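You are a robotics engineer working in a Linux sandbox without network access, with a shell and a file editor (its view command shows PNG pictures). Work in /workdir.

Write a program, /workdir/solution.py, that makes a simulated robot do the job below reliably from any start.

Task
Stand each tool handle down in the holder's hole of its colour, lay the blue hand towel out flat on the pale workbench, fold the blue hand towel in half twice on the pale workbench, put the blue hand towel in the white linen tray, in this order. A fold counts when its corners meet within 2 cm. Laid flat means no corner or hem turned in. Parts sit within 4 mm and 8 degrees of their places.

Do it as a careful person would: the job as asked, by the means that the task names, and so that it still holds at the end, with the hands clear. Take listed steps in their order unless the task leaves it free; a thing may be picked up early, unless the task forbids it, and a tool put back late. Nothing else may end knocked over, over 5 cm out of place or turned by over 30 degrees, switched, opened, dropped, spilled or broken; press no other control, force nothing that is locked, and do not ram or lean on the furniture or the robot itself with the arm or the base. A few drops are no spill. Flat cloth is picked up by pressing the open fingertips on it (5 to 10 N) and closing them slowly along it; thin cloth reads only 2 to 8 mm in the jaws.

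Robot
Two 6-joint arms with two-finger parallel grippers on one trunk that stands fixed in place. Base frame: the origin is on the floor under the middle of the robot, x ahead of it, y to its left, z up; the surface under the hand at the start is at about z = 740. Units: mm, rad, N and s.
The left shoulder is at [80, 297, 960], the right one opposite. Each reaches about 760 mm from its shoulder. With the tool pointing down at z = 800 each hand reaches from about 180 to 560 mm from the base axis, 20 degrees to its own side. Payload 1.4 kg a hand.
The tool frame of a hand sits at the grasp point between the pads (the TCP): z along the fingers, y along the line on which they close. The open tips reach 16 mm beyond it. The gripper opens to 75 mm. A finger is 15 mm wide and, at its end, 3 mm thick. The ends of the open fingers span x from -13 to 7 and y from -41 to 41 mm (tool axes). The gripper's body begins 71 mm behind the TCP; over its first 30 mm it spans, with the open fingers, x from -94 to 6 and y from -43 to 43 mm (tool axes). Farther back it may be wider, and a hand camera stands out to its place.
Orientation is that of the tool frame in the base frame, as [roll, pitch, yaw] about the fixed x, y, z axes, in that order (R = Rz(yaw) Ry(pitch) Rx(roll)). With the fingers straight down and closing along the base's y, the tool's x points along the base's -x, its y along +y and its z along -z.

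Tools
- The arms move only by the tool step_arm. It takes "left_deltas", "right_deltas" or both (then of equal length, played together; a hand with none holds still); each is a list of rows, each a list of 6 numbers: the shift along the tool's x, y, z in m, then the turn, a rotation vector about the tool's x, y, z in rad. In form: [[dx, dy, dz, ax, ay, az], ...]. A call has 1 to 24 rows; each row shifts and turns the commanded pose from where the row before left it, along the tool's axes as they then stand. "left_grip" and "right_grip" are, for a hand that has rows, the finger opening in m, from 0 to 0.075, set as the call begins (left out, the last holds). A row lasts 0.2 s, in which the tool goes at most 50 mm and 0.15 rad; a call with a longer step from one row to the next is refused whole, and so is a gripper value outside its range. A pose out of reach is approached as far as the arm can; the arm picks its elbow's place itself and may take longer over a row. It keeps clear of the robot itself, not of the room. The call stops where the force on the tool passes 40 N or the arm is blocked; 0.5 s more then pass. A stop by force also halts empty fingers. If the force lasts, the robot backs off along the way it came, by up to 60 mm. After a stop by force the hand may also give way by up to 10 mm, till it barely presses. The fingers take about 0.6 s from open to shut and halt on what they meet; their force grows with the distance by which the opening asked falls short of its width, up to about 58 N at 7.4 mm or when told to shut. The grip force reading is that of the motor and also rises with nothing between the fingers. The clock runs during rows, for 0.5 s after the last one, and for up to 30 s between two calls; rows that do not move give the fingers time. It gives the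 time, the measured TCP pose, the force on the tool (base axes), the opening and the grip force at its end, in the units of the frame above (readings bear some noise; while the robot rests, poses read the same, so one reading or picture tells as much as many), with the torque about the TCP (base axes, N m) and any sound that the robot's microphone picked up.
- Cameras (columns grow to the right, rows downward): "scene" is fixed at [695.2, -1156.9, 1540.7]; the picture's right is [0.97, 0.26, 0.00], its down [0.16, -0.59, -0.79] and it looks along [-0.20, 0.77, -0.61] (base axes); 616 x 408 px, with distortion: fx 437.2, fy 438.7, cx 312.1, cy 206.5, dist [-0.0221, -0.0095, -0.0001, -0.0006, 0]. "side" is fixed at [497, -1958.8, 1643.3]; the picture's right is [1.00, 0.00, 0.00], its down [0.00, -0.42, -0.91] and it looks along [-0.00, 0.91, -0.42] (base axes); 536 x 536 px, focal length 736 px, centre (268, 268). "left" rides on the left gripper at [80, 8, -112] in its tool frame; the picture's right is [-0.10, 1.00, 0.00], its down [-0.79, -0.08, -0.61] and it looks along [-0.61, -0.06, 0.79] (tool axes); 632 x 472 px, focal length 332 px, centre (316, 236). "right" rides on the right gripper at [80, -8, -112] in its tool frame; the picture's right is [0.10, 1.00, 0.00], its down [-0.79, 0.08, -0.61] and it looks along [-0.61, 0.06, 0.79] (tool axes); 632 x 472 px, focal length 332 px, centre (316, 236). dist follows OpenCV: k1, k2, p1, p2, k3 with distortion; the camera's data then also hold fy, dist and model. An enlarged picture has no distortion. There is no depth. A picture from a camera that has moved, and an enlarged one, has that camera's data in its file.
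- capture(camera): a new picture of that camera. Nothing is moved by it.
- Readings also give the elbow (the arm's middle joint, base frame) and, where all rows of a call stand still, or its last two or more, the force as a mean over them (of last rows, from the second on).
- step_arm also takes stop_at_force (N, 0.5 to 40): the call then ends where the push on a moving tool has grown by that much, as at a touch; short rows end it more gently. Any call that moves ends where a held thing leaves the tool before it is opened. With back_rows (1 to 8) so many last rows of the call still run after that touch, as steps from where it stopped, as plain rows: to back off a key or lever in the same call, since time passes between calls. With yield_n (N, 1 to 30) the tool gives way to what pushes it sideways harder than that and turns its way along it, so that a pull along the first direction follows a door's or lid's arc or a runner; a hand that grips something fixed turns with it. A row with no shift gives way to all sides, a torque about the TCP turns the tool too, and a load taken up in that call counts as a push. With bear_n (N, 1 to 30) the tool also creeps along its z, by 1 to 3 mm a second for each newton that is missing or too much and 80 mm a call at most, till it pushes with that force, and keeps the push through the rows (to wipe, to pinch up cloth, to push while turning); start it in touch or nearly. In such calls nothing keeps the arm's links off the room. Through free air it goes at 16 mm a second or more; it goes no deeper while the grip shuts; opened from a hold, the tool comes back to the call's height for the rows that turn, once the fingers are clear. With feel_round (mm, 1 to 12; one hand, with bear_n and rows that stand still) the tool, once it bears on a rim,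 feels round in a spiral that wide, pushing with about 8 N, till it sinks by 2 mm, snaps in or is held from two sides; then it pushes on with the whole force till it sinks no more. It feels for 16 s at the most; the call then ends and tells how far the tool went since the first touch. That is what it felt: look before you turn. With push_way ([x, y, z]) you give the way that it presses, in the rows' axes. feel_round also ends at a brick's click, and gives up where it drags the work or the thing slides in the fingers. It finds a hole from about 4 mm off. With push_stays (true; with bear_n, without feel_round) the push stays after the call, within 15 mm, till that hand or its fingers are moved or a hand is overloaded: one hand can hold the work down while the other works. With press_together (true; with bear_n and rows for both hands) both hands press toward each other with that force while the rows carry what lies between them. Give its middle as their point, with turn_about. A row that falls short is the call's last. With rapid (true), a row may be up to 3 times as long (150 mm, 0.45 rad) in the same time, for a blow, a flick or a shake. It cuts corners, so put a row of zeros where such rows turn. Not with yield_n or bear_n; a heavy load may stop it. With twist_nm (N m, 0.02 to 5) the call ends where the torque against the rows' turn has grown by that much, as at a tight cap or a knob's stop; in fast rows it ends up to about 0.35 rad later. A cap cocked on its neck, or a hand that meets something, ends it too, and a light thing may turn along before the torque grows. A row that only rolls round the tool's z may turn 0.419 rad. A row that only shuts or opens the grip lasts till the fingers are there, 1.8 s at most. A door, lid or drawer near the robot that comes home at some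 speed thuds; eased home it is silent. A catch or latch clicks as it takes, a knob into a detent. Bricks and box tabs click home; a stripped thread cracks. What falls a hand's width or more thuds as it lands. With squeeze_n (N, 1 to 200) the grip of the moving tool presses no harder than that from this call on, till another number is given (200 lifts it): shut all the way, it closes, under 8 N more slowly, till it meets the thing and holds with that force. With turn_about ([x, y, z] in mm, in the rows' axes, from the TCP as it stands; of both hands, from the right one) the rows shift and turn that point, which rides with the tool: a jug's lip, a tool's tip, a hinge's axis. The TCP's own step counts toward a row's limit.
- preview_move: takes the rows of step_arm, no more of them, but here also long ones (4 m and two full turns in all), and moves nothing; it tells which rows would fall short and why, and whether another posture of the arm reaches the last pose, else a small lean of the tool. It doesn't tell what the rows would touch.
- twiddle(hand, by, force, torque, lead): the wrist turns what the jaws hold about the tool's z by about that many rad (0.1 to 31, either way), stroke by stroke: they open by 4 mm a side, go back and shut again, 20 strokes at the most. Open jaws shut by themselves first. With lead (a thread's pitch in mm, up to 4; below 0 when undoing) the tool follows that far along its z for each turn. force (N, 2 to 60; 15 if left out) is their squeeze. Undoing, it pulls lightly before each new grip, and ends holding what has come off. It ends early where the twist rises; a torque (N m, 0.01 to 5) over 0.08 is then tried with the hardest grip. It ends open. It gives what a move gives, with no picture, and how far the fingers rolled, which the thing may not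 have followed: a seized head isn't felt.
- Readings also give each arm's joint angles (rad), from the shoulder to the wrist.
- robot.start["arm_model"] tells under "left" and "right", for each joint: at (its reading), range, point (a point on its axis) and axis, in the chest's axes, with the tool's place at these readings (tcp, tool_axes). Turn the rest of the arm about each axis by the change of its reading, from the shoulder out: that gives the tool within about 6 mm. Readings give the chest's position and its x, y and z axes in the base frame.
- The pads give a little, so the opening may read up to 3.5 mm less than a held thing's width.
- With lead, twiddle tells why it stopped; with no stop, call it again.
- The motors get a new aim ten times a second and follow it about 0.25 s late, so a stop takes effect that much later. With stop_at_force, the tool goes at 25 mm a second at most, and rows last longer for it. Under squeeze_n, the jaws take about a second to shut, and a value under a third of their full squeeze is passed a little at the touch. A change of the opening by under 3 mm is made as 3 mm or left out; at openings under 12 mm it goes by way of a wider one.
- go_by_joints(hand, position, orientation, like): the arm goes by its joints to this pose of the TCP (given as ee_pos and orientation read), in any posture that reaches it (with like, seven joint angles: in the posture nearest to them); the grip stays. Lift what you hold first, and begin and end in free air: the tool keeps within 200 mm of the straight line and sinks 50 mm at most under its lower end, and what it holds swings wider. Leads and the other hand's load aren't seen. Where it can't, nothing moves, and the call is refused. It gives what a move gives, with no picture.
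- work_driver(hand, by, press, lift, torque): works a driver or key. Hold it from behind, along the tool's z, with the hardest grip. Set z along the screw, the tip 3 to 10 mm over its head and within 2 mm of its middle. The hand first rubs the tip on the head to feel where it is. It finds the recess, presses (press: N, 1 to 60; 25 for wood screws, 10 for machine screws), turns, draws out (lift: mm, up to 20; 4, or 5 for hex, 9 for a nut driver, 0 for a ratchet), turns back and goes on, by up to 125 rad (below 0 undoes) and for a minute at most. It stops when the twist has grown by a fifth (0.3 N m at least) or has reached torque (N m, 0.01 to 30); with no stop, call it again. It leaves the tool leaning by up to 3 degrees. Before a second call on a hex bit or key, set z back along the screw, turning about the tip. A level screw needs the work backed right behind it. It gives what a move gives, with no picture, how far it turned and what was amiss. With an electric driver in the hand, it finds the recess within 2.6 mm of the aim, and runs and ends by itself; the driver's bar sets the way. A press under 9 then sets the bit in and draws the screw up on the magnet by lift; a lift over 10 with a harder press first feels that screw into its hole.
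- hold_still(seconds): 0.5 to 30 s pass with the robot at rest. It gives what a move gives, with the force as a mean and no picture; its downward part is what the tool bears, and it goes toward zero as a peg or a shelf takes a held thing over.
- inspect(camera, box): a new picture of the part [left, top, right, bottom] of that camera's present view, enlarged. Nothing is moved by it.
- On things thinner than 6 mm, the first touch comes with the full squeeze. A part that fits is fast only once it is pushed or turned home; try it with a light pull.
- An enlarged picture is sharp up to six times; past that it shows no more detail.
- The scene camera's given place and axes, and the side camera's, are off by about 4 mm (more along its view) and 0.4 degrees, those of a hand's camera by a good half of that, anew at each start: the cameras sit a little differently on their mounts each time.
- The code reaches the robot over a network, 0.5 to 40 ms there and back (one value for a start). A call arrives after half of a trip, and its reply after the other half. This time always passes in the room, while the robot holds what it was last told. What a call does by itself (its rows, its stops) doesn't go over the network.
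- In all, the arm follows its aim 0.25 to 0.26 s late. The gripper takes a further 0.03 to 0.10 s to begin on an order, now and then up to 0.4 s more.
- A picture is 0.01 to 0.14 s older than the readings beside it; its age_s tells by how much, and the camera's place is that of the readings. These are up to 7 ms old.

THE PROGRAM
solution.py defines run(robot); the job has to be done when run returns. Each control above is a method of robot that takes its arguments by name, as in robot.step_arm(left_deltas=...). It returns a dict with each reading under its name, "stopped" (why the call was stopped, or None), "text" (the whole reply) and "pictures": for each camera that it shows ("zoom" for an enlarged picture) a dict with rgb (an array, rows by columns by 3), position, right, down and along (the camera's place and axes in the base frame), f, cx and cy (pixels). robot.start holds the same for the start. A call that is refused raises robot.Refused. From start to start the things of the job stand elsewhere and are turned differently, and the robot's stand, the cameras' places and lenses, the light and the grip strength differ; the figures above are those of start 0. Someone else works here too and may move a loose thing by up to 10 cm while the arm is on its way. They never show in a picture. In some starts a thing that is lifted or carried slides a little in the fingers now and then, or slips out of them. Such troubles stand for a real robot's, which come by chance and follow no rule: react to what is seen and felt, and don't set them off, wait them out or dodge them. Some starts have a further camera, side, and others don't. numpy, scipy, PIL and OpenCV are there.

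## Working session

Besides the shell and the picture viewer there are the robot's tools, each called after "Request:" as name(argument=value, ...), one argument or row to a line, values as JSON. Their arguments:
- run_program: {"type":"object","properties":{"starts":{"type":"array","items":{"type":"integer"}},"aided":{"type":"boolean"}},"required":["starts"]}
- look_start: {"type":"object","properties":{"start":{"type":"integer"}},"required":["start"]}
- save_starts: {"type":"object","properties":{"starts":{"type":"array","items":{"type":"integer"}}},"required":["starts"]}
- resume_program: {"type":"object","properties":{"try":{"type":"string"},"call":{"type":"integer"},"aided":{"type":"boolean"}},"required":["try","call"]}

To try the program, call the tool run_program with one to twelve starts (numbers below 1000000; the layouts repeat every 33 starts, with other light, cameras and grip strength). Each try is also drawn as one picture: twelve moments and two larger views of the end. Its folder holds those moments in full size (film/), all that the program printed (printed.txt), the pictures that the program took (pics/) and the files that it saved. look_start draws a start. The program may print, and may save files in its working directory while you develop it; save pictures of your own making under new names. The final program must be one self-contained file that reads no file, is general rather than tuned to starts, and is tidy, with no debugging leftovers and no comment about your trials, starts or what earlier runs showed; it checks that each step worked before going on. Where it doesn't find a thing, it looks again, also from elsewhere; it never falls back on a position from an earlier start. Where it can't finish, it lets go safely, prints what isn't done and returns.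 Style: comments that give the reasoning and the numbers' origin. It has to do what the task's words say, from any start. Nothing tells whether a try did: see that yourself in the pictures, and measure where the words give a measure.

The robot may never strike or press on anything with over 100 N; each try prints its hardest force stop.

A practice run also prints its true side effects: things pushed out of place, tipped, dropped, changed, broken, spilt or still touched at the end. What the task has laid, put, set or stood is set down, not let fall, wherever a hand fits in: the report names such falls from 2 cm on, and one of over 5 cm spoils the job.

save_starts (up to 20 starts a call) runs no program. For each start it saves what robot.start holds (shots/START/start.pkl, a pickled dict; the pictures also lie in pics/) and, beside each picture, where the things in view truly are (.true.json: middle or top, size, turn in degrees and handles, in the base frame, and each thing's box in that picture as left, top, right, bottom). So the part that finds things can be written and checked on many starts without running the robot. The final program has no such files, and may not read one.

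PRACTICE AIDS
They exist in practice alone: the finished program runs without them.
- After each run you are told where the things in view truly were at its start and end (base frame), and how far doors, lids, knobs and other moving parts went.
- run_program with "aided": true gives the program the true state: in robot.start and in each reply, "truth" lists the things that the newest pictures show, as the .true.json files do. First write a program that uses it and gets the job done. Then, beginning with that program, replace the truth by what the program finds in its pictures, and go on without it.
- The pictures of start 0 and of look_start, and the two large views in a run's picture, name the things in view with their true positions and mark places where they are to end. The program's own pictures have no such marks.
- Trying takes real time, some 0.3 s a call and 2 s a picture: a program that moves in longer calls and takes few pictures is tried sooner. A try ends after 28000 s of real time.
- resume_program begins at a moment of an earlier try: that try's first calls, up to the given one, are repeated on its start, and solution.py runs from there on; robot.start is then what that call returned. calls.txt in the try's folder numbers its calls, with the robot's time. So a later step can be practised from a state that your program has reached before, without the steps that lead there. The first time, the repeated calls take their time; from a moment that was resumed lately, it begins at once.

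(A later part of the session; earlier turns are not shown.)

```bash
cd /workdir && cat src/70_towelwork.py src/90_run.py
```

```text
# ---------------------------------------------------------------- spreading, folding and putting away the towel

# The swing that lays the towel out, row by row: x from its far end, height from the hanging one, pitch.  The hands
# go forward briskly and come back down as the free hem swings out, so that it lands flat and pointing away.
SWING = [(-130, 0, 95), (-65, 0, 95), (0, 0, 95), (0, -15, 95), (-8, -53, 92), (-45, -75, 88), (-90, -97, 84),
         (-135, -125, 78), (-175, -160, 70)]
SWING_END = 700.0       # the arms reach no farther at that height
# A fold: each hand's gather with its way in from the side and along from the middle, the heading toward which
# (sign 1) or from which (-1) the halves trail, how they are laid, and how far the fingers then open.
# Laying goes by how far the hands still are from its end, their height, and their pitch toward the trailing cloth.
# They go along faster than they sink, or the lower edge digs in and turns under.  The half that comes to lie on top
# goes round the inside of the bend and gains some millimetres, the fewer the more the fingers point along the cloth.
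Fold = collections.namedtuple("Fold", "holds way sign laying brisk opening")
# The first fold is turned as it hangs, so that the hands can face each other across it for the second.
FIRST_FOLD = Fold([(PINCH, 14, -6.2), (PINCH, 14, -1.5)], 56, -1,
                  [(264, 270, 5), (250, 245, 10), (151, 196, 10), (50, 85, 10), (15, 50, 10), (0, 35, 10)], False, 50)
# For the second, the right hand has two loose hems.  At the left hand the first fold joins the layers.
SECOND_FOLD = Fold([(PINCH, 19, 0), (DOUBLE_PINCH, 21, 5)], 0, 1,
                   [(215, 165, 25), (130, 136, 33), (60, 88, 44), (18, 50, 53), (0, 30, 55)], True, 30)
INTO_TRAY = [(245, 305, 15), (238, 245, 15), (150, 200, 15), (50, 90, 15), (15, 55, 10), (0, 42, 5)]
STEPS = ["lay the towel out flat", "fold the towel once", "fold the towel twice", "put the towel in the tray"]
SHAPES = [TOWEL, TOWEL / (2, 1), TOWEL / 2]
PATIENCE = 3        # failed steps in a row


class Towelwork(Cloth):

    # ---- laying it out flat

    @staticmethod
    def lies(towel, size, slack):
        """Whether the outline is a rectangle of that size."""
        box, stray = towel.rectangle()
        return np.all(np.abs(2 * box.half - sorted(size)[::-1]) < slack) and stray < slack

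    def free_hem(self, towel):
        """The left and right corner of a short hem that lies free on the robot's side of the towel, or None."""
        def doubt(pair):
            left, right = pair
            length = (right.index - left.index) % len(towel.rim)
            return (min(left.flaw, 3) + min(right.flaw, 3) + abs(length - TOWEL[1]) / 20
                    + (wrap(heading(left.point - right.point) - 90) / 50) ** 2)

        pair = min(itertools.permutations(towel.corners, 2), key=doubt, default=None)
        return dict(zip(HANDS, pair)) if pair and doubt(pair) < 7 else None

    @staticmethod
    def spot(hand, corner):
        """Where a hand scoops up the short hem at its corner, and the way into the cloth."""
        along = corner.ahead if hand == "left" else corner.behind
        return corner.point + INSET * along, heading(along) + 90 * SIDE[hand]

    def draw(self, corners):
        """Draw the corner that lies worst toward where the hands can best take it."""
        best = {hand: vec(self.edge + 145, self.y + SIDE[hand] * 105) for hand in corners}
        hand = max(corners, key=lambda hand: norm(corners[hand].point - best[hand]))
        inside = 54 * corners[hand].inward
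        self.slide(hand, corners[hand].point + inside, best[hand] + inside)

    def take_hem(self, corners, grips):
        self.hover(self.above(grips, 75))
        for hand, grip in grips.items():
            point = corners[hand].point
            near = Towel([self.near[hand]], Grid(point - 100, point + 100, 0.5))
            corner = min(near.corners, key=lambda corner: norm(corner.point - point), default=None)
            if not corner or norm(corner.point - point) > 25:
                raise Failed("the corner is no longer where it was")
            grip.place = near.border(*self.spot(hand, corner))
        self.take(grips)

    def swing_out(self):
        """Hang the towel from the held hem, and lay it out with that hem near the robot."""
        width, top = 245, BENCH + TOWEL[0] + 3

        def at(x, z, pitch):
            return self.pair(vec(x, self.y), z, 0, pitch, width)

        self.carry(at(310, 900, 5), at(340, 1020, 35), at(420, 1150, 65), at(SWING_END - 195, top + 5, 92), speed=150)
        for width in np.arange(253, TOWEL[1] + 5, 10):      # spread the hands till the hem holds them back
            self.carry(at(SWING_END - 195, top, 95), speed=60)
            reached = norm(self.rig.pose("left")[0] - self.rig.pose("right")[0])
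            if reached < width - 9:
                break
        width = reached
        self.rig.call("hold_still", seconds=2)
        self.fling([at(SWING_END + dx, top + dz, pitch) for dx, dz, pitch in SWING])
        near = max(self.edge + 40, 255)
        self.carry(at(near + 70, BENCH + 95, 15), at(near + 30, BENCH + 50, 5), at(near, BENCH + 41, 0), speed=130)
        self.release(HANDS)

    def pat(self, towel):
        """Press down the small tents that the scoops have left at the near corners."""
        _, left, right, _ = towel.sides(0)
        across = unit(left - right)
        way = heading(across) - 90
        grips = self.plan_grips({hand: (corner + 14 * toward(way) - 11 * SIDE[hand] * across, way, PINCH)
                                 for hand, corner in zip(HANDS, (left, right))})
        if grips:
            poses = {hand: grip.pose() for hand, grip in grips.items()}
            self.hover(self.above(grips, 45), 0)
            self.press(poses, PINCH.push)
            self.let_up(poses, 25)

    def spread(self, towel):
        """One step toward a flat towel."""
        corners = self.free_hem(towel)
        if not corners:
            raise Failed("no short hem lies free")
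        grips = self.plan_grips({hand: (*self.spot(hand, corner), SCOOP) for hand, corner in corners.items()})
        if grips:
            self.take_hem(corners, grips)
            self.swing_out()
        else:
            self.draw(corners)

    # ---- folding it

    def place_for_half(self):
        """Where the first fold is laid: as far from the holder as the left arm reaches and the tray allows, so that
        the left hand has room to lean for the second.  Half the towel, turned, spans 400 mm both ways."""
        rightmost = max(-67, self.tray.corners()[:, 1].max() + 222) if self.tray else -67
        return vec(max(414, self.edge + 198), min(self.limit - 202, max(self.limit - 245, rightmost)))

    def aim(self, hand, grip, inset, shift, length):
        """Correct a grip by the hand's own view of its side of the piece; both ends may be in it, `length` apart."""
        near = Towel([self.rig.look(hand)], Grid(grip.place - 200, grip.place + 200, 1.0))
        inward = toward(grip.way - 90 * SIDE[hand])
        grip.place = near.border(grip.place - inset * inward, heading(inward)) + inset * inward
        offsets = near.rim - grip.place
        along = offsets[np.abs(offsets @ inward - 10) < 10] @ toward(grip.way)
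        if len(along) and abs(np.ptp(along) - length) < 14:
            grip.place += ((along.max() + along.min()) / 2 + shift) * toward(grip.way)

    def make_room(self, grips):
        """The left hand, which has its hold, leans away till the right one has room to press."""
        grip = grips["left"]
        for more in (0, 4, 8, 12):
            pose = raised(Grip(grip.place, grip.way, grip.gather, grip.yaw, grip.lean + more).pose(0), 10)
            if more and not self.clear({"left": pose}, 5):
                break
            chosen = pose
            if apart({"left": pose, "right": raised(grips["right"].pose(), -25)}, 50) > 38:
                break
        self.go({"left": chosen}, speed=60)

    def fold(self, towel, fold, middle):
        """Fold the piece across its length.  Taken up by the middle of its long sides, the two halves hang side by
        side.  They are laid down together about `middle`."""
        far_left, near_left, near_right, far_right = towel.sides(towel.rectangle()[0].yaw)
        left, right = (far_left + near_left) / 2, (far_right + near_right) / 2
        half, across = (norm(far_left - near_left) + norm(far_right - near_right)) / 4, unit(left - right)
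        lying = heading(across) - 90
        spots = {hand: (towel.border(place, lying - 90 * SIDE[hand]) - SIDE[hand] * inset * across + shift * toward(lying), lying, gather)
                 for hand, place, (gather, inset, shift) in zip(HANDS, (left, right), fold.holds)}
        grips = self.plan_grips(spots, swerves=(0,), leans=(0, 4, 8, 13, 18)) or self.plan_grips(spots)
        if not grips:
            raise Failed("the hands can't get at the towel to fold it")
        self.hover(self.above(grips, 75), grips["left"].span)
        if grips["left"].gather is grips["right"].gather:
            self.take(grips)
        else:       # one after the other; the first draws the cloth a little toward itself
            for (hand, grip), (_, inset, shift) in zip(grips.items(), fold.holds):
                self.aim(hand, grip, inset, shift, 2 * half)
                self.take({hand: grip})
                if hand == "left":
                    self.make_room(grips)
        left, right = (grip.place for grip in grips.values())
        held = norm(left - right) + 3, [max(grip.lean, 0) for grip in grips.values()]
        self.carry(*[self.pair((left + right) / 2, BENCH + z, lying, pitch, *held) for z, pitch in ((0.7 * half, 5), (half + 36, 20))],
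                   speed=120)
        self.lay_fold(fold, middle + fold.sign * (15 - half / 2) * toward(fold.way), held)
        self.release(HANDS, fold.opening)

    def lay_fold(self, fold, end, held):
        path = [self.pair(end + fold.sign * short * toward(fold.way), BENCH + z, fold.way, fold.sign * pitch, *held)
                for short, z, pitch in fold.laying]
        self.carry(path[0], speed=120)
        self.rig.call("hold_still", seconds=2)
        if fold.brisk:
            self.fling(path[1:])
        else:
            self.carry(*path[1:], speed=110)

    # ---- putting it away

    def look_in_tray(self):
        """Two views from over the tray, which also tell where it now stands."""
        arm, views = self.arms["right"], []
        for x in (330, 480):
            place = vec(x, self.tray.middle[1] + 30 if self.tray else -430)
            pose = arm.tilted((vec(place, 1000), facing(heading(place - arm.points[0][:2]), 0)))
            self.go(*self.way_to({"right": pose})[1:], grips={"right": 75})
            views.append(self.rig.look("right"))
        self.tray = find_tray(views) or self.tray
        if not self.tray:
            raise Failed("the tray is nowhere to be seen")
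        return views

    def lift_stack(self, towel, from_corners=68):
        """Scoop up the folded towel by the short side with its hems, near the corners so that they stay together.
        Returns the poses that raise it off the bench, and how far the hold is from the middle of that side."""
        far_left, near_left, near_right, far_right = towel.sides(0)
        along = (far_left + near_left - far_right - near_right) / 2
        way, place = heading(along), far_right + from_corners * unit(near_right - far_right)
        grips = self.plan_grips({"right": (place, way, STACK)}, swerves=(180, 188, 172))
        if not grips:
            raise Failed("the hand can't get at the folded towel")
        grip = grips["right"]
        self.hover(self.above(grips, 60), grip.span)
        grip.place = Towel([self.near["right"]], Grid(place - 100, place + 100, 0.5)).border(place, way)
        self.take(grips)
        rise = [{"right": self.arms["right"].tilted((vec(place + share * along, BENCH + z), facing(way + grip.yaw)))}
                for share, z in ((0.2, 0.5 * norm(along)), (0.5, norm(along) + 75))]
        return rise, norm(near_right - far_right) / 2 - from_corners

    def lay_stack(self, rise, aside, middle, yaw, floor):
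        poses = []
        for short, z, pitch in INTO_TRAY:
            place = middle + aside * toward(yaw - 90) + (short + 40 - TOWEL[0] / 4) * toward(yaw)
            poses.append({"right": self.arms["right"].tilted((vec(place, floor + z), pitched(yaw, pitch) @ facing(yaw - 90)))})
        self.carry(*rise, poses[0], speed=120)
        self.rig.call("hold_still", seconds=1.5)
        self.carry(*poses[1:], speed=110)
        self.release(["right"], 40)

    def stow(self, towel):
        self.look_in_tray()
        self.lay_stack(*self.lift_stack(towel), self.tray.middle, self.tray.yaw, TRAY_FLOOR)

    def in_tray(self):
        views = self.look_in_tray()
        try:
            return self.tray.distance(Towel(views, z=TRAY_FLOOR + 3).rim).max() < 5
        except Failed:
            return False

    # ---- the whole job

    def let_go(self):
        """After a failed step: cloth that is still held is laid down, trailing away from the robot."""
        hands = self.holding()
        with contextlib.suppress(Failed):
            if hands and max(self.rig.pose(hand)[0][2] for hand in hands) > BENCH + 70:
                for x, z, pitch in ((520, 1150, 60), (480, 960, 40), (self.edge + 120, 800, 5)):
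                    poses = self.pair(vec(x, self.y), z, 0, pitch, 220)
                    self.rig.move({hand: poses[hand] if hand in hands else self.abreast(330, 1000, 10, 640)[hand] for hand in HANDS}, speed=140)
        with contextlib.suppress(Failed):
            self.release(HANDS)

    def run(self):
        """Look, and take the next step from how the towel lies.  Returns the steps that aren't done."""
        done, patted, failures = 0, False, 0
        for _ in range(20):
            try:
                self.survey()
                towel = self.towel
                uneven = done >= 2 and self.lies(towel, SHAPES[2], 45) and not self.lies(towel, SHAPES[2], 14)
                done = 3 if uneven else next((k + 1 for k in range(min(done + 1, 3)) if self.lies(towel, SHAPES[k], 14)), 0)
                if done == 0:
                    patted = False
                    self.spread(towel)
                elif done == 1 and not patted:
                    patted = True
                    self.pat(towel)
                elif done == 1:
                    self.fold(towel, FIRST_FOLD, self.place_for_half())
                elif done == 2:
                    self.fold(towel, SECOND_FOLD, vec(435, self.y - 12))
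                else:
                    self.stow(towel)
                    if self.in_tray():
                        return STEPS[2:3] if uneven else []
                failures = 0
            except Failed as failure:
                print(f"the towel: {failure}")
                self.let_go()
                failures += 1
                if failures == PATIENCE:
                    break
        return STEPS[done:]


# ---------------------------------------------------------------- the job

def run(robot):
    rig = Rig(robot)
    undone = [f"stand the {colour} tool in its hole" for colour in COLOURS] + STEPS
    try:
        views = calibrate(rig)
        tools = Toolwork(rig, views)
        undone = [f"stand the {colour} tool in its hole" for colour in tools.run()] + STEPS
        if tools.holes:
            undone = undone[:-len(STEPS)] + Towelwork(rig, views, tools.holder()).run()
    except Failed as failure:
        print(f"stopped: {failure}")
    print("not done: " + "; ".join(undone) if undone else "all done")
```

```bash
cd /workdir && cat src/00_head.py src/10_arm.py; cat exp/t86.py; cat exp/hooks.py; cat build.sh
```

```text
"""Stand five clay tools in their holder, then spread, fold twice and put away a hand towel.

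Units are mm, rad and N in the robot's base frame.  A pose is a pair (point, rotation matrix).
"""
import collections
import contextlib
import itertools

import cv2
import numpy as np
from scipy import ndimage, optimize

HANDS = ("left", "right")
BENCH = 740.0       # height of the bench top; the calibration pins the frame to it
TIP = 16.0          # the fingertips reach this far beyond the TCP
UP = np.array([0.0, 0.0, 1.0])


class Failed(Exception):
    """A step could not be done."""


class OutOfReach(Failed):
    """No posture of the arm gives the pose."""


# ---------------------------------------------------------------- geometry

def vec(*parts):
    return np.hstack(parts).astype(float)


def norm(v):
    return float(np.linalg.norm(v))


def unit(v):
    return np.asarray(v, float) / max(norm(v), 1e-9)


def turn(rotvec):
    return cv2.Rodrigues(np.asarray(rotvec, float))[0]


def rotvec(rotation):
    axis = 0.5 * vec(rotation[2, 1] - rotation[1, 2], rotation[0, 2] - rotation[2, 0], rotation[1, 0] - rotation[0, 1])
    sine, cosine = norm(axis), 0.5 * (np.trace(rotation) - 1)
    if sine < 1e-4 and cosine < 0:
        return cv2.Rodrigues(np.ascontiguousarray(rotation))[0].ravel()
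    return unit(axis) * np.arctan2(sine, cosine)


def squared(matrix):
    """The rotation nearest to a matrix whose entries were rounded."""
    left, _, right = np.linalg.svd(matrix)
    return left @ right


def heading(v):
    """Direction of a vector in plan, in degrees from the base's x axis."""
    return float(np.degrees(np.arctan2(v[1], v[0])))


def toward(degrees):
    return vec(np.cos(np.radians(degrees)), np.sin(np.radians(degrees)))


def wrap(degrees):
    return (degrees + 180.0) % 360.0 - 180.0


def cross(a, b):
    return a[..., 0] * b[..., 1] - a[..., 1] * b[..., 0]


def fit_line(points):
    """A point on the line, its direction from first to last, and the points' scatter about it."""
    middle = points.mean(axis=0)
    spread, axes = np.linalg.svd(points - middle, full_matrices=False)[1:]
    return middle, axes[0] * np.sign(axes[0] @ (points[-1] - points[0])), spread[1] / np.sqrt(len(points))


def facing(yaw, lean=0.0):
    """Fingers down, the hand's camera looking toward `yaw`, the fingers leaning that way by `lean` (degrees)."""
    return turn([0, 0, np.radians(yaw)]) @ turn([0, -np.radians(lean), 0]) @ np.diag([-1.0, 1.0, -1.0])


def between(a, b, share):
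    return a[0] + share * (b[0] - a[0]), a[1] @ turn(share * rotvec(a[1].T @ b[1]))


def raised(pose, height):
    return pose[0] + height * UP, pose[1]


# ---------------------------------------------------------------- the arms

class Arm:
    """Kinematics of one arm: as its motors read (nominal), and as it truly stands."""

    JOINTS = [0, 1, 3, 4, 5, 6]     # the third of the seven listed joints is a dummy
    # Measured on this arm: how far each motor trails its command (friction), how far the link trails
    # the motor (gear play), and how far it bends per N m of its own weight.
    FRICTION = np.array([5.0, 12.0, 12.0, 7.0, 6.0, 6.0]) * 1e-3
    PLAY = np.radians([0.15, 0.06, 0.02, 0.08, 0.06, 0.10])
    FLEX = np.radians([0.0, 0.04, 0.10, 0.50, 0.85, 0.50])
    MASSES = np.array([1.2, 1.0, 0.45, 0.4, 0.7])       # kg, upper arm to gripper
    MIDDLING = vec(0.4, 0.4, 1.6, 1.0, 1.57, 0.2)       # a posture from which to seek others
    # Spread of the errors that differ at each start: joint zeros, the base's shift and tilt,
    # the camera's shift and turn on its mount.
    SPREAD = vec(np.radians([0.3, 0.4, 0.4, 3.0, 3.0, 3.0]), [12.0] * 3, np.radians([0.4, 0.6]),
                 [2.5] * 3, np.radians([0.25] * 3))

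    def __init__(self, hand, start):
        model = start["arm_model"][hand]
        self.hand = hand
        self.side = 1.0 if hand == "left" else -1.0
        self.zero = np.array(model["at"])[self.JOINTS]
        self.limits = np.array(model["range"])[self.JOINTS]
        self.axes = np.array([unit(model["axis"][j]) for j in self.JOINTS])
        self.points = np.array(model["point"])[self.JOINTS] + start["chest position"]
        self.home = vec(model["tcp"]) + start["chest position"], squared(np.array(model["tool_axes"]).T)
        self.errors = np.zeros(len(self.SPREAD))
        self.read(start)
        self.command = self.q.copy()        # the joint angles that the motors are told, as far as known
        self.picture = picture = start["pictures"][hand]
        point, rotation = self.chain(self.q)[:2]
        self.mount = rotation.T @ (picture["position"] - point), squared(rotation.T @ camera_axes(picture))

    def chain(self, q):
        """TCP point and rotation, and each joint's point and axis, for these angles."""
        rotation, shift = np.eye(3), np.zeros(3)
        points, axes = np.empty((6, 3)), np.empty((6, 3))
        for j in range(6):
            points[j], axes[j] = rotation @ self.points[j] + shift, rotation @ self.axes[j]
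            rotation = rotation @ turn(self.axes[j] * (q[j] - self.zero[j]))
            shift = points[j] - rotation @ self.points[j]
        return rotation @ self.home[0] + shift, rotation @ self.home[1], points, axes

    def bend(self, q):
        tcp, _, points, axes = self.chain(q)
        centres = np.array([(points[1] + points[2]) / 2, (points[2] + points[3]) / 2, (points[3] + points[4]) / 2,
                            points[5], 0.6 * points[5] + 0.4 * tcp])
        torque = np.zeros(6)
        for j in range(1, 6):
            lever = self.MASSES[j - 1:] @ (centres[j - 1:] - points[j])
            torque[j] = 9.81e-3 * (lever[0] * axes[j, 1] - lever[1] * axes[j, 0])
        return self.FLEX * torque

    def links(self):
        """Link angles as they stand now, but for the unknown joint zeros."""
        return self.q + self.bend(self.q) - self.PLAY * np.clip((self.command - self.q) / self.FRICTION, -1, 1)

    def true_pose(self, links, errors=None):
        errors = self.errors if errors is None else errors
        point, rotation = self.chain(links + errors[:6])[:2]
        tilt = turn(vec(errors[9:11], 0))
        return tilt @ (point - self.points[0]) + self.points[0] + errors[6:9], tilt @ rotation

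    def true_mount(self, errors=None):
        errors = self.errors if errors is None else errors
        return self.mount[0] + errors[11:14], turn(errors[14:17]) @ self.mount[1]

    def camera_pose(self, pose, errors=None):
        offset, axes = self.true_mount(errors)
        return pose[0] + pose[1] @ offset, pose[1] @ axes

    @property
    def pose(self):
        return self.true_pose(self.links())

    def invert(self, pose, q):
        """Newton's method on the nominal chain, from the posture q."""
        q = q.copy()
        for _ in range(25):
            point, rotation, points, axes = self.chain(q)
            miss = vec(pose[0] - point, 200 * rotvec(pose[1] @ rotation.T))
            if norm(miss) < 0.02:
                return q
            jacobian = np.vstack([np.cross(axes, point - points).T, 200 * axes.T])
            step = np.linalg.solve(jacobian.T @ jacobian + 4 * np.eye(6), jacobian.T @ miss)
            q += step * min(1.0, 0.5 / np.abs(step).max())
        raise OutOfReach(f"the {self.hand} hand can't reach {np.round(pose[0])}")

    def solve(self, pose, seed=None, margin=0.03):
        """Motor angles that truly put the TCP at the pose."""
        tilt = turn(vec(self.errors[9:11], 0))
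        nominal = tilt.T @ (pose[0] - self.points[0] - self.errors[6:9]) + self.points[0], tilt.T @ pose[1]
        q = self.invert(nominal, self.q if seed is None else seed) - self.errors[:6]
        q[5] = np.radians(wrap(np.degrees(q[5])))
        q -= self.bend(q)
        # The elbow is straight at 0.24 rad; near there the hand can no longer be steered.
        if q[2] < 0.45 or np.any(q < self.limits[:, 0] + margin) or np.any(q > self.limits[:, 1] - margin):
            raise OutOfReach(f"the {self.hand} hand can't reach {np.round(pose[0])}")
        return q

    def reaches(self, *poses):
        q = self.MIDDLING
        try:
            for pose in poses:
                q = self.solve(pose, q, margin=0.07)
        except OutOfReach:
            return False
        return True

    def eased(self, pose):
        """The pose, turned toward the arm's easiest attitude by as little as it takes to reach it."""
        easy = pose[0], facing(heading(pose[0] - self.points[0]), 35)
        return next(filter(self.reaches, (between(pose, easy, share) for share in np.linspace(0, 1, 11))), pose)

    def tilted(self, pose):
        """The pose, its fingers swung away from the shoulder by as little as it takes to reach it."""
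        axis = vec(toward(heading(pose[0] - self.points[0]) - 90), 0)
        swung = ((pose[0], turn(np.radians(degrees) * axis) @ pose[1]) for degrees in range(0, 71, 5))
        return next(filter(self.reaches, swung), pose)

    def read(self, reply):
        """Take up a reply's readings.  The pose is given more finely than the angles, so they come from it."""
        roll, pitch, yaw = reply[f"{self.hand}_orientation"]
        pose = vec(reply[f"{self.hand}_ee_pos"]), turn([0, 0, yaw]) @ turn([0, pitch, 0]) @ turn([roll, 0, 0])
        self.q = np.array(reply[f"{self.hand}_joint angles"])[self.JOINTS]
        try:
            self.q = self.invert(pose, self.q)
        except OutOfReach:
            pass
        self.opening = reply[f"{self.hand}_opening"]
        self.force = vec(reply.get(f"{self.hand}_mean force", reply[f"{self.hand}_force"]))

    def commands(self, poses):
        """Motor commands along the poses, each joint led by its friction and play the way that it moves."""
        known = {-1: self.q}
        for k, pose in enumerate(poses):
            try:
                known[k] = self.solve(pose, known[max(known)])
            except OutOfReach:      # a stretch that is out of reach is bridged in the joints
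                if k == len(poses) - 1 or self.reaches(pose):
                    known[k] = self.solve(pose, self.MIDDLING)
        angles = np.array([np.interp(range(len(poses)), list(known), joint) for joint in zip(*known.values())]).T
        q, lead, out = self.q, self.command - self.q, []
        for ahead in angles:
            moves = np.abs(ahead - q) > self.PLAY + 0.0008
            lead = np.where(moves, (self.FRICTION + self.PLAY) * np.sign(ahead - q), lead)
            q = np.where(moves, ahead, q)
            out.append(q + lead)
        return out

    def row(self, a, b):
        """The row of step_arm that takes the command from the angles a to b."""
        (p, r), (p2, r2) = self.chain(a)[:2], self.chain(b)[:2]
        return vec(r.T @ (p2 - p) / 1000, rotvec(r.T @ r2))

def sweep(w,grip,steps,name):
    rig=w.rig; h='right'; P={h:grip.pose()}; arm=w.arms[h]
    def pitch(R): 
        y=R[:,1]*np.sign(R[:2,1]@toward(grip.way)); return np.degrees(np.arcsin(y[2]))
    w.go(lifted(P,40),grips={h:grip.span}); a=pitch(rig.pose(h)[1]); w.press(P,grip.gather.push)
    log(name,'nominal %.2f free %.2f pressed %.2f'%(pitch(P[h][1]),a,pitch(rig.pose(h)[1])),'lean',np.degrees(np.arcsin(rig.pose(h)[1][:2,2]@toward(grip.way+grip.yaw))).round(1),'moved',rig.pose(h)[0]-P[h][0])
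    R=P[h][1]; total=0; out=[]
    for d in steps:
        R2=pitched(grip.way,d)@R; total+=d
        r=rig.call('step_arm',bear_n=grip.gather.push,right_deltas=[list(vec(0,0,0,rotvec(R.T@R2)))],turn_about=[0,0,16]); R=R2
        p,Q=rig.pose(h); out.append('%.1f:%.2f/z%.2f/m%.2f'%(total,pitch(Q),(p+16*Q[:,2])[2]-740,vec(r['right_moment'])[:2]@toward(grip.way-90)))
    log('  ',*out); w.let_up(P,25)
def main(robot):
    rig,w=again(robot,'127_start496/cp_06')
    g=Grip(vec(355,-185),-32,DOUBLE_PINCH,90,18)
    w.go(*w.way_to({'right':raised(g.pose(),60)}))
    sweep(w,g,[-.75]*8+[.75]*10,'double')
S=SIDE
def truth(rig,msg,h='left',look=True):
    if look: rig.look(h)
    t=rig.robot.truth.get('blue hand towel')
    if not t: return
    c=np.array(t['own_corners']); d=lambda i,j: round(norm(c[i]-c[j]))
    log('  ',rig.robot.n,msg,c.astype(int).tolist(),'open',t['lies_open'],'top',t['top_z'],'pairs',d(0,3),d(1,2),'spread',max(d(i,j) for i in range(4) for j in range(4)))
_survey=Cloth.survey; NS=[0]
def survey(w):
    _survey(w); T=w.towel; NS[0]+=1; save_chart(w,'%02d'%NS[0]); truth(w.rig,'   ',look=False); checkpoint(w.rig,'%02d'%NS[0],keep(w)); return T
Cloth.survey=survey
_take=Cloth.take
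def take(w,grips,**a):
    log('  take',[(g.place.round(),round(g.way),g.yaw,g.lean) for g in grips.values()])
    try: _take(w,grips,**a)
    finally:
        log('  held',[w.arms[h].opening for h in grips]); [close_up(w.rig,h,'held') for h in grips]; truth(w.rig,'taken',look=False); sheet(6)
Cloth.take=take
_lit=Towelwork.look_in_tray
def lit(w):
    vs=_lit(w); NS[0]+=1; dump('views_t%02d'%NS[0],[v.__dict__ for v in vs]); log('  tray',w.tray.middle,round(w.tray.yaw)); truth(w.rig,'tray',look=False)
    SN.append(cv2.resize(vs[0].rgb,(400,299),interpolation=cv2.INTER_AREA)); sheet(6); return vs
Towelwork.look_in_tray=lit
def begin(robot):
    rig=Rig(Spy(robot)); views=calibrate(rig); checkpoint(rig,'cal'); dump('views_cal',[w.__dict__ for w in views])
    tw=Toolwork(rig,views); tw.find_holes(views); return rig,Towelwork(rig,views,tw.holder())
def again(robot,path):
    rig,w=revive(robot,path); w.views=load_views(path.replace('cp_','views_')); w.towel=Towel(w.views); return rig,w
_call=Rig.call
def call(rig,name,**kw):
    r=_call(rig,name,**kw)
    if name=='preview_move' and 'fall short' in r['text']: log('   preview',rig.robot.n,r['text'][:260].replace('\n',' / '))
    return r
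Rig.call=call
_print=print
def print(*a): log('PRINT',*a)
def stand_tools(w):
    m=w.things[0]
    if len(w.things)==1: w.things+=[Box(m.middle+k*36*m.axes[0],0,24,24,HOLDER_TOP+120) for k in range(-2,3)]
OPEN=[]
_call3=Rig.call
def call3(rig,name,**kw):
    r=_call3(rig,name,**kw)
    if name=='step_arm' and any(k.endswith('_grip') for k in kw): OPEN.append([(rig.arms[h].opening,round(rig.arms[h].force[2])) for h in HANDS if h+'_deltas' in kw])
    return r
Rig.call=call3
_wf=Cloth.work_fingers
def wf(w,grips,openings):
    OPEN.clear(); _wf(w,grips,openings)
    if openings[0]: log('    fingers',*['/'.join('%.1f@%d'%x for x in o) for o in OPEN])
Cloth.work_fingers=wf
def mism(rig,way,msg,pairs=((3,0),(2,1))):
    rig.look('right'); c=np.array(rig.robot.truth['blue hand towel']['own_corners']); A=np.array([vec(toward(way),0),vec(toward(way+90),0),UP])
    log('   ',rig.robot.n,msg,*[(A@(c[i]-c[j])).round().astype(int) for i,j in pairs],'pitch',[round(float(np.degrees(np.arcsin(rig.pose(h)[1][:2,2]@toward(way))))) for h in HANDS],'elbow',[round(float(rig.arms[h].q[2]),2) for h in HANDS],'F',[round(norm(rig.arms[h].force)) for h in HANDS])
_lf=Towelwork.lay_fold
def lf(w,f,*a):
    _lf(w,f,*a); mism(w.rig,f.way,'laid',((3,0),(2,1)) if f is FIRST_FOLD else ((3,0),(1,0),(2,0)))
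Towelwork.lay_fold=lf
def layers(w,way,msg):
    w.rig.call('capture',camera='right'); c=np.array(w.rig.robot.truth['blue hand towel']['own_corners'])[[3,0,1,2]]; sp=round(max(norm(a-b) for a in c for b in c)); c=c-w.rig.pose('right')[0]
    log('   ',w.rig.robot.n,msg,'along',(c[:,:2]@toward(way)).round(),'across',(c[:,:2]@toward(way-90)).round(),'z',c[:,2].round(),'spread',sp)
_ls=Towelwork.lay_stack
def ls(w,rise,aside,middle,yaw,floor):
    n=[0]; layers(w,90,'held')
    def carry(*a,**k):
        Cloth.carry(w,*a,**k); n[0]+=1; layers(w,yaw,['hang','laid'][n[0]-1])
        if n[0]==1: SN.append(cv2.resize(scene(w.rig,w.rig.pose('right')[0]-(0,0,110),260)['rgb'][...,:3],(400,299)))
    w.carry=carry
    try: _ls(w,rise,aside,middle,yaw,floor)
    finally: del w.carry
Towelwork.lay_stack=ls
_fl=Cloth.fling
def fl(w,poses):
    if len(poses)<6:
        w.rig.call('capture',camera='right'); h=np.array(w.rig.robot.truth['blue hand towel']['own_corners'])[[3,0,1,2]]
        log('   hang x',(h[:,0]-w.rig.pose('right')[0][0]).round().astype(int),'z',(h[:,2]-BENCH).astype(int))
    _fl(w,poses)
Cloth.fling=fl
_call4=Rig.call
def call4(rig,name,**kw):
    if rig.clock>CLOCK[0]: raise RuntimeError('out of time')
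    return _call4(rig,name,**kw)
Rig.call=call4
CLOCK=[9999]
_aim=Towelwork.aim
def aim(w,h,g,*a):
    p=g.place.copy(); _aim(w,h,g,*a); log('  aim',h,'along %.1f inward %.1f'%((g.place-p)@toward(g.way),(g.place-p)@toward(g.way-90*SIDE[h])))
Towelwork.aim=aim
#!/bin/bash
# build.sh [exp files...] : library + experiment -> solution.py
cd /workdir
if [ $# -eq 0 ]; then cat src/*.py > solution.py; else cat $(ls src/*.py | grep -v 90_) exp/dev.py "$@" > solution.py; fi
python3 -m py_compile solution.py
```

```bash
cd /workdir && ls runs 2>/dev/null | tail -3; ls -d */ | tail; cat lg.sh; ./lg.sh 133 1200 | tail -8; cat src/30_rig.py; cat exp/dev.py exp/t50.py
```

```text
132_start655
132_start662
133_start496
__pycache__/
exp/
pics/
runs/
shots/
src/
start0/
#!/bin/bash
# lg.sh RUN : short logs
for d in /workdir/runs/$1*; do echo "== $(basename $d)"; grep -v "^CHECKPOINT\|^   [0-9][0-9] [0-9]* open" $d/log.txt | sed -E 's/array//g; s/np.float64//g; s/ +/ /g; s/; the commanded pose is now the measured one//; s/, 74[0-9]\]/]/g; s/hand would fall short: row [0-9, ]*//' | cut -c1-${2:-150}; done
== 133_start496
double nominal -0.00 free -0.12 pressed -0.45 lean 17.2 moved [-1.5 1.9 -0.8]
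 -0.8:-0.74/z3.14/m0.47 -1.5:-1.37/z3.08/m0.50 -2.2:-2.06/z3.42/m0.49 -3.0:-2.67/z3.67/m0.55 -3.8:-3.38/z3.90/m0.54 -4.5:-4.32/z3.94/m0.50 -5.2:-5.31/z4.40/m0.47 -6.0:-6.12/z4.66/m0.54 -5.2:-6.12/z5.15/m0.47 -4.5:-6.06/z5.04/m0.42 -3.8:-5.18/z4.49/m0.37 -3.0:-4.79/z4.38/m0.41 -2.2:-3.92/z4.02/m0.41 -1.5:-2.99/z3.66/m0.43 -0.8:-2.35/z3.44/m0.40 0.0:-1.25/z3.06/m0.39 0.8:-0.58/z2.91/m0.41 1.5:0.10/z2.74/m-0.30

# ---------------------------------------------------------------- moving and looking

class Rig:
    """The robot, driven in true coordinates."""

    ROW = 0.2       # seconds

    def __init__(self, robot):
        self.robot = robot
        self.arms = {hand: Arm(hand, robot.start) for hand in HANDS}
        self.gripper = {hand: None for hand in HANDS}       # the pixels that the open gripper covers
        self.gains = {hand: 1.0 for hand in HANDS}          # these take out each camera's colour cast
        self.clock = self.calm_at = 0.0

    def call(self, name, **arguments):
        try:
            reply = getattr(self.robot, name)(**arguments)
        except self.robot.Refused as refusal:
            raise Failed(f"{name} was refused: {refusal}") from refusal
        if "clock" in reply:
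            self.clock = reply["clock"]
            for arm in self.arms.values():
                arm.read(reply)
        return reply

    def pose(self, hand):
        return self.arms[hand].pose

    def follow(self, paths, grips=None, pressing=False, **options):
        """Play equally long lists of poses, a row each.  Returns why the robot stopped short, or None."""
        arms = [self.arms[hand] for hand in paths]
        ahead = list(np.stack([arm.commands(paths[arm.hand]) for arm in arms], axis=1))
        elbows = np.array([[arm.q for arm in arms]] + ahead)[..., 2]
        scale = 3 if options.get("rapid") else 1
        options.update({f"{hand}_grip": width / 1000 for hand, width in (grips or {}).items()})
        while ahead:
            rows = []
            while ahead and len(rows) < 24:
                row = np.array([arm.row(arm.command, angles) for arm, angles in zip(arms, ahead[0])])
                if np.any(np.linalg.norm(row.reshape(-1, 2, 3), axis=2) > scale * vec(0.049, 0.147)):
                    ahead.insert(0, (ahead[0] + [arm.command for arm in arms]) / 2)
                    continue
                rows.append(row)
                for arm, angles in zip(arms, ahead.pop(0)):
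                    arm.command = angles
            try:
                reply = self.call("step_arm", **{f"{hand}_deltas": [row[k].tolist() for row in rows] for k, hand in enumerate(paths)}, **options)
            except Failed as refusal:
                reply = {"stopped": str(refusal), "text": ""}
            astray = max(norm(arm.chain(arm.command)[0] - arm.chain(arm.q)[0]) for arm in arms)
            trouble = reply["stopped"] or ("out of reach" if "out of reach" in reply["text"] and astray > 25 else None)
            if trouble or not pressing:
                for hand in paths:
                    self.resync(hand)
            if trouble:
                return trouble
        # After a move with the elbow nearly straight, the hand takes two seconds to come to where it is read.
        if np.any((elbows.min(axis=0) < 1.0) & (np.ptp(elbows, axis=0) > 0.1)):
            self.calm_at = self.clock + 2.5
        return None

    def calm(self):
        if self.calm_at > self.clock + 0.5:
            self.call("hold_still", seconds=self.calm_at - self.clock)

    def resync(self, hand):
        """In free air a motor rests within its friction of the command, so any more is error in the record."""
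        arm = self.arms[hand]
        arm.command = arm.q + np.clip(arm.command - arm.q, -1.25 * arm.FRICTION, 1.25 * arm.FRICTION)

    def move(self, targets, speed=190.0, spin=0.55, **options):
        """Go straight through each hand's poses, all hands in step; speed in mm/s, spin in rad/s."""
        targets = {hand: [self.pose(hand)] + (way if isinstance(way, list) else [way]) for hand, way in targets.items()}
        paths = {hand: [] for hand in targets}
        for k in range(1, max(map(len, targets.values()))):
            legs = {hand: (way[min(k - 1, len(way) - 1)], way[min(k, len(way) - 1)]) for hand, way in targets.items()}
            seconds = max(max(norm(b[0] - a[0]) / speed, norm(rotvec(a[1].T @ b[1])) / spin) for a, b in legs.values())
            count = max(1, int(np.ceil(seconds / self.ROW)))
            for hand, (a, b) in legs.items():
                paths[hand] += [between(a, b, (i + 1) / count) for i in range(count)]
        return self.follow(paths, **options)

    def allows(self, *poses):
        """Whether the robot would take the hands through these poses (dicts by hand) without meeting itself."""
        rows, parts = {}, 24 // len(poses)
        for hand in poses[0]:
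            arm = self.arms[hand]
            legs = itertools.pairwise([arm.pose] + [pose[hand] for pose in poses])
            try:
                angles = [arm.command] + arm.commands([between(a, b, k / parts) for a, b in legs for k in range(1, parts + 1)])
            except OutOfReach:
                return False
            rows[f"{hand}_deltas"] = [arm.row(a, b).tolist() for a, b in itertools.pairwise(angles)]
        return "fall short" not in self.call("preview_move", **rows)["text"]

    def settle(self, targets, within=1.5):
        """Take out what friction left over; returns the largest distance that remains."""
        self.calm()
        for attempt in range(5):
            misses = {hand: norm(self.pose(hand)[0] - pose[0]) for hand, pose in targets.items()}
            astray = {hand: [targets[hand]] for hand, miss in misses.items() if miss > within}
            if not astray or attempt == 4:
                return max(misses.values())
            self.follow(astray)

    def still(self, hands, rows, grips=None, **options):
        """Rows that leave the command where it is."""
        options.update({f"{hand}_deltas": [[0.0] * 6] * rows for hand in hands})
        options.update({f"{hand}_grip": width / 1000 for hand, width in (grips or {}).items()})
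        return self.call("step_arm", **options)

    def look(self, hand):
        arm = self.arms[hand]
        self.calm()
        picture = self.call("capture", camera=hand)["pictures"][hand]
        return View(picture, arm.camera_pose(arm.pose), self.gripper[hand], self.gains[hand])

    def look_closely(self, hand, point, reach):
        """An enlarged picture of what lies within `reach` of a point in the hand camera's present view."""
        arm = self.arms[hand]
        self.calm()
        view = View(arm.picture, arm.camera_pose(arm.pose))
        size = vec(view.rgb.shape[1::-1])
        half = reach * view.f / norm(point - view.position) * size / size[1]
        middle = np.clip(view.project(point), half, size - half)
        picture = self.call("inspect", camera=hand, box=[int(v) for v in vec(middle - half, middle + half)])["pictures"]["zoom"]
        return View(picture, arm.camera_pose(arm.pose), gains=self.gains[hand])

import pickle, time, os, copy
np.set_printoptions(precision=1,suppress=True,linewidth=200)
def dump(name,obj): pickle.dump(obj,open(name+'.pkl','wb'))
class Spy:
    """counts calls and keeps the newest truth"""
    def __init__(s,robot,n=0): s._r=robot; s.n=n; s.start=robot.start; s.Refused=robot.Refused; s.truth={}; s.last=robot.start; s._t(robot.start)
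    def _t(s,r):
        for t in r.get('truth') or []: s.truth[t['name']]=t
    def __getattr__(s,name):
        def f(**kw):
            s.n+=1; r=getattr(s._r,name)(**kw); s._t(r)
            if 'clock' in r: s.last=r
            if r.get('stopped') or 'out of reach' in r['text']: log('   !',s.n,[l[-170:] for l in extra(r)])
            return r
        return f
def extra(r): return [l for l in r['text'].split('\n') if not l.startswith(('left_','right_','chest','clock')) and 'joints allow' not in l]
def checkpoint(rig,name,more=None):
    dump('cp_'+name,(rig.robot.n,{h:dict(a.__dict__) for h,a in rig.arms.items()},rig.gripper,(more,rig.gains,'v2'))); log('CHECKPOINT',name,'call',rig.robot.n,'clock',rig.robot.last['clock'])
def restore(robot,path):
    n,arms,gr,more=pickle.load(open('/workdir/runs/'+path+'.pkl','rb'))
    rig=Rig.__new__(Rig); rig.robot=Spy(robot,n); rig.gripper=gr; rig.arms={}
    for h,d in arms.items(): a=Arm.__new__(Arm); a.__dict__.update(d); rig.arms[h]=a
    if isinstance(more,tuple) and more[-1]=='v2': more,rig.gains,_=more
    else: rig.gains={h:48/np.mean(pickle.load(open('/workdir/shots/%s/start.pkl'%path.split('start')[1].split('/')[0],'rb'))['pictures'][h]['rgb'][-70:-5,200:450,:3],axis=(0,1)) for h in HANDS}
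    for h,a in rig.arms.items():
        if not hasattr(a,'picture'): a.picture=pickle.load(open('/workdir/shots/%s/start.pkl'%path.split('start')[1].split('/')[0],'rb'))['pictures'][h]
    rig.more=more; rig.clock=rig.calm_at=0
    return rig
def scene(rig,centre=(380,-30,800),half=330,cam='scene'):
    p=SC.get(cam)
    if p is None: p=SC[cam]=rig.call('capture',camera=cam)['pictures'][cam]
    v=View(p,(p['position'],camera_axes(p))); c=v.project(centre); r=half*v.f/norm(vec(centre)-v.position); h,w=v.rgb.shape[:2]
    box=[max(0,c[0]-r),max(0,c[1]-r*h/w),min(w,c[0]+r),min(h,c[1]+r*h/w)]
    return rig.call('inspect',camera=cam,box=[int(b) for b in box])['pictures']['zoom']
SC={}
def tow(rig,msg=''):
    t=rig.robot.truth.get('blue hand towel',{}); print('  [',rig.robot.n,msg,'] towel',t.get('own_corners'),'open',t.get('lies_open'),'top',t.get('top_z'),{k:v for k,v in t.items() if k not in('name','centre','corners','top_z','own_corners','lies_open','box')})
    return np.array(t.get('own_corners',[]))
def state(rig,h,msg=''):
    a=rig.arms[h]; r=rig.robot.last; print('  [',rig.robot.n,msg,']',h,a.pose[0],'F',a.force,'open',a.opening,r[h+'_grip_force'],'lag',(a.command-a.q)*1000,extra(r))
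def dist(c): print('   edges',[round(norm(c[k]-c[(k+1)%4])) for k in range(4)],'diag',round(norm(c[0]-c[2])),round(norm(c[1]-c[3])))
def pinch0(rig,spots,width=36,z=762,steps=(24,12,0),n=7):
    hs=list(spots)
    up={h:(vec(p,820),R) for h,(p,R) in spots.items()}
    rig.move(up,grips={h:width for h in hs}); rig.settle(up,2.5)
    rig.move({h:(vec(p,z),R) for h,(p,R) in spots.items()},speed=80)
    rig.still(hs,8,bear_n=n)
    for h in hs: state(rig,h,'bear')
    for w in steps:
        rig.still(hs,4,grips={h:w for h in hs},bear_n=n)
    for h in hs: state(rig,h,'closed')
def restore2(robot,path,n):
    rig=restore(robot,path); rig.robot.n=n
    for a in rig.arms.values(): a.read(robot.start); a.command=a.q.copy()
    return rig
def survey0(rig,name,y=-70):
    views=[]
    for l,r in (((270,1000,5),(350,1020,20)),((430,1060,30),(330,940,-12))):
        rig.move({'left':(vec(l[0],y+135,l[1]),facing(-8,l[2])),'right':(vec(r[0],y-135,r[1]),facing(8,r[2]))},grips={'left':75,'right':75})
        views+=[rig.look(h) for h in HANDS]
    ch=Chart(views); im=ch.rgb.copy(); m=patches(ch.blue)[0]
    cv2.drawContours(im,[outline(m).astype(int)],-1,(255,255,0),1)
    c=tow(rig,name)
    if len(c):
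        dist(c)
        for k,p in enumerate(c): u=tuple(map(int,TABLE.pixel(p))); cv2.circle(im,u,4,(255,0,0),1); cv2.putText(im,str(k+1),u,0,.5,(255,255,255))
    print('   area',m.sum()); cv2.imwrite(f'chart_{name}.png',im[:700,400:1000,::-1]); dump('views_'+name,[v.__dict__ for v in views])
    return ch,c
def two(x,z,lean,w=250,y=-70,yaw=20): return {'left':(vec(x,y+w/2,z),facing(-yaw,lean)),'right':(vec(x,y-w/2,z),facing(yaw,lean))}
def ways(*ps): return {h:[p[h] for p in ps] for h in HANDS}
def seq(pts,ns):
    out={h:[] for h in HANDS}
    for a,b,n in zip(pts,pts[1:],ns):
        for h in HANDS: out[h]+=[between(a[h],b[h],(i+1)/n) for i in range(n)]
    return out
def stretch(rig,x,z,lean,w,y=-70,yaw=20):
    for k in range(10):
        rig.move(two(x,z,lean,w,y,yaw),speed=60)
        got=rig.pose('left')[0][1]-rig.pose('right')[0][1]
        print('   w',w,'got',round(got),[rig.arms[h].force for h in HANDS])
        if got<w-12: return got
        w+=12
    return got
def near_corner(rig,h,p,yaw,name=None):
    pose=(vec(p+35*toward(yaw),850),facing(yaw)); rig.move({h:pose},grips={h:75}); v=rig.look(h)
    g=Grid(p-110,p+110,0.5); ch=Chart([v],g); m=patches(ch.blue)[0]
    cs=corners_of(rim(m,g)); c=min(cs,key=lambda c:norm(c.point-p))
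    print('   corner',c.point,'angle',round(c.angle),'inward',round(heading(c.inward)),'flaw',round(c.flaw,2))
    return c
def pinch1(rig,spots,width=28,steps=(19,12,0),n=7,lift=45,look=False):
    hs=list(spots)
    at=lambda z:{h:(vec(p,z),R) for h,(p,R) in spots.items()}
    rig.move(at(800),grips={h:width for h in hs})
    rig.move(at(770),speed=80); rig.settle(at(770),3); rig.move(at(761),speed=50)
    rig.still(hs,6,bear_n=n)
    print('   at',[rig.pose(h)[0]-vec(spots[h][0],0) for h in hs])
    if look: [rig.look(h) for h in hs]
    for w in steps: rig.still(hs,3,grips={h:w for h in hs},bear_n=n)
    rig.move({h:raised(rig.pose(h),lift) for h in hs},speed=90)
    for h in hs: state(rig,h,'lifted')
    if look: [rig.look(h) for h in hs]
    assert all(rig.arms[h].opening>1 for h in hs)
def start_no():
    import re
    m=re.search(r'start(\d+)',os.getcwd()); return int(m.group(1)) if m else -1

class Chart:
    def __init__(self, views, grid=TABLE, z=CLOTH):
        self.grid = grid
        self.rgb = np.zeros(grid.shape + (3,), np.uint8)
        best = np.full(grid.shape, np.inf, np.float32)
        places = grid.places().astype(np.float32)
        for view in views:
            plan, seen = view.plan(grid, z)
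            seen &= view.plan_mask(grid, z, ~grown(shrunk(blackish(view.rgb) & ~bluish(view.rgb), 2), 4))
            height = view.position[2] - z
            slope = np.linalg.norm(places - view.position[:2].astype(np.float32), axis=2) / height
            blur = height * (1 + slope ** 2)
            better = seen & (slope < 1.9) & (blur < best)
            self.rgb[better], best[better] = plan[better], blur[better]
        self.blue,self.seen=silhouette(views,bluish,grid,z)

def log(*a):
    with open('log.txt','a') as f: f.write(' '.join(map(str,a))+'\n')
def run(robot):
    import traceback
    try: main(robot)
    except Exception as e: print('EXC',repr(e)[:200],[(f.name,f.lineno) for f in traceback.extract_tb(e.__traceback__)][1:])
def keep(w): return {k:(v.__dict__ if isinstance(v,Box) else [b.__dict__ for b in v] if k=='things' else v) for k,v in w.__dict__.items() if k not in('rig','arms','views','towel','near')}
def as_box(d): b=Box.__new__(Box); b.__dict__.update(d); return b
def revive(robot,path):
    rig=restore(robot,path); w=Towelwork.__new__(Towelwork); d=dict(rig.more); d['things']=[as_box(b) for b in d['things']]
    if d.get('tray'): d['tray']=as_box(d['tray'])
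    w.__dict__.update(d); w.rig=rig; w.arms=rig.arms; return rig,w
def load_views(path,gains=1):
    out=[]
    for d in pickle.load(open(path if path.startswith(('/','runs')) else '/workdir/runs/'+path+'.pkl','rb')):
        v=View.__new__(View); v.__dict__.update(d); out.append(v)
    return out
def save_chart(w,name,extra=()):
    ch=Chart(w.views); im=ch.rgb.copy(); T=Towel(w.views)
    cv2.drawContours(im,[outline(T.mask).astype(int)],-1,(255,255,0),1)
    t=w.rig.robot.truth.get('blue hand towel',{}); c=np.array(t.get('own_corners',[]))
    for k,p in enumerate(c): u=tuple(map(int,TABLE.pixel(p))); cv2.circle(im,u,4,(255,0,0),1); cv2.putText(im,str(k+1),u,0,.5,(255,255,255))
    y=int(w.y+760); cv2.imwrite(f'chart_{name}.png',im[20:660,y-230:y+230,::-1]); dump('views_'+name,[v.__dict__ for v in w.views])
    b,s=T.rectangle()
    log('  ',name,w.rig.robot.n,'open',t.get('lies_open'),'top',t.get('top_z'),'rect',b.middle,round(b.yaw),2*b.half,'stray',round(s),'area',T.area, 'edges',[round(norm(c[k]-c[(k+1)%4])) for k in range(len(c))])
def corners(rig,msg,cam=None):
    if cam: scene(rig,(550,-50,950),420,cam)
    else: rig.look('left')
    t=rig.robot.truth['blue hand towel']; log('  ',rig.robot.n,msg,[rig.pose(h)[0].round().tolist() for h in HANDS],[[int(v) for v in c] for c in t['own_corners']],t['lies_open'],'top',t['top_z'])
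def prev(rig,h,pose):
    a=rig.arms[h]
    try: q=a.solve(pose)
    except OutOfReach: return 'no ik'
    r=rig.robot._r.preview_move(**{h+'_deltas':[a.row(a.command,q).tolist()]}); rig.robot.n+=1; return r['text'][:200]
def stack(rig,msg='',h='right'):
    rig.look(h); c=np.array(rig.robot.truth['blue hand towel']['own_corners']); log('  ',rig.robot.n,msg,c.astype(int).tolist(),'spread',round(max(norm(a-b) for a in c for b in c)),'top',rig.robot.truth['blue hand towel']['top_z']); return c

def slide(rig,P,Q,rows,force,**kw):
    d={f'{h}_deltas':[list(vec(P[h][1].T@(Q[h][0]-P[h][0])/1000/rows,rotvec(P[h][1].T@Q[h][1])/rows))]*rows for h in P}
    return rig.call('step_arm',**d,bear_n=force,**kw)
def px_shift(a,b):
    s=cv2.SIFT_create(400,contrastThreshold=0.01); (ka,da),(kb,db)=[s.detectAndCompute(v.rgb,(~grown(v.hidden,6)).astype(np.uint8)) for v in (a,b)]
    m=[x for x,y in cv2.BFMatcher().knnMatch(da,db,k=2) if x.distance<.7*y.distance]
    return round(float(np.median([norm(np.subtract(ka[x.queryIdx].pt,kb[x.trainIdx].pt)) for x in m])),1) if m else -1
CLOCK[0]=400
def main(robot):
    rig,w=begin(robot); stand_tools(w); log('edge',w.edge,'limit',w.limit,'tray',w.tray and (w.tray.middle,w.tray.yaw)); print('left over',w.run())
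```

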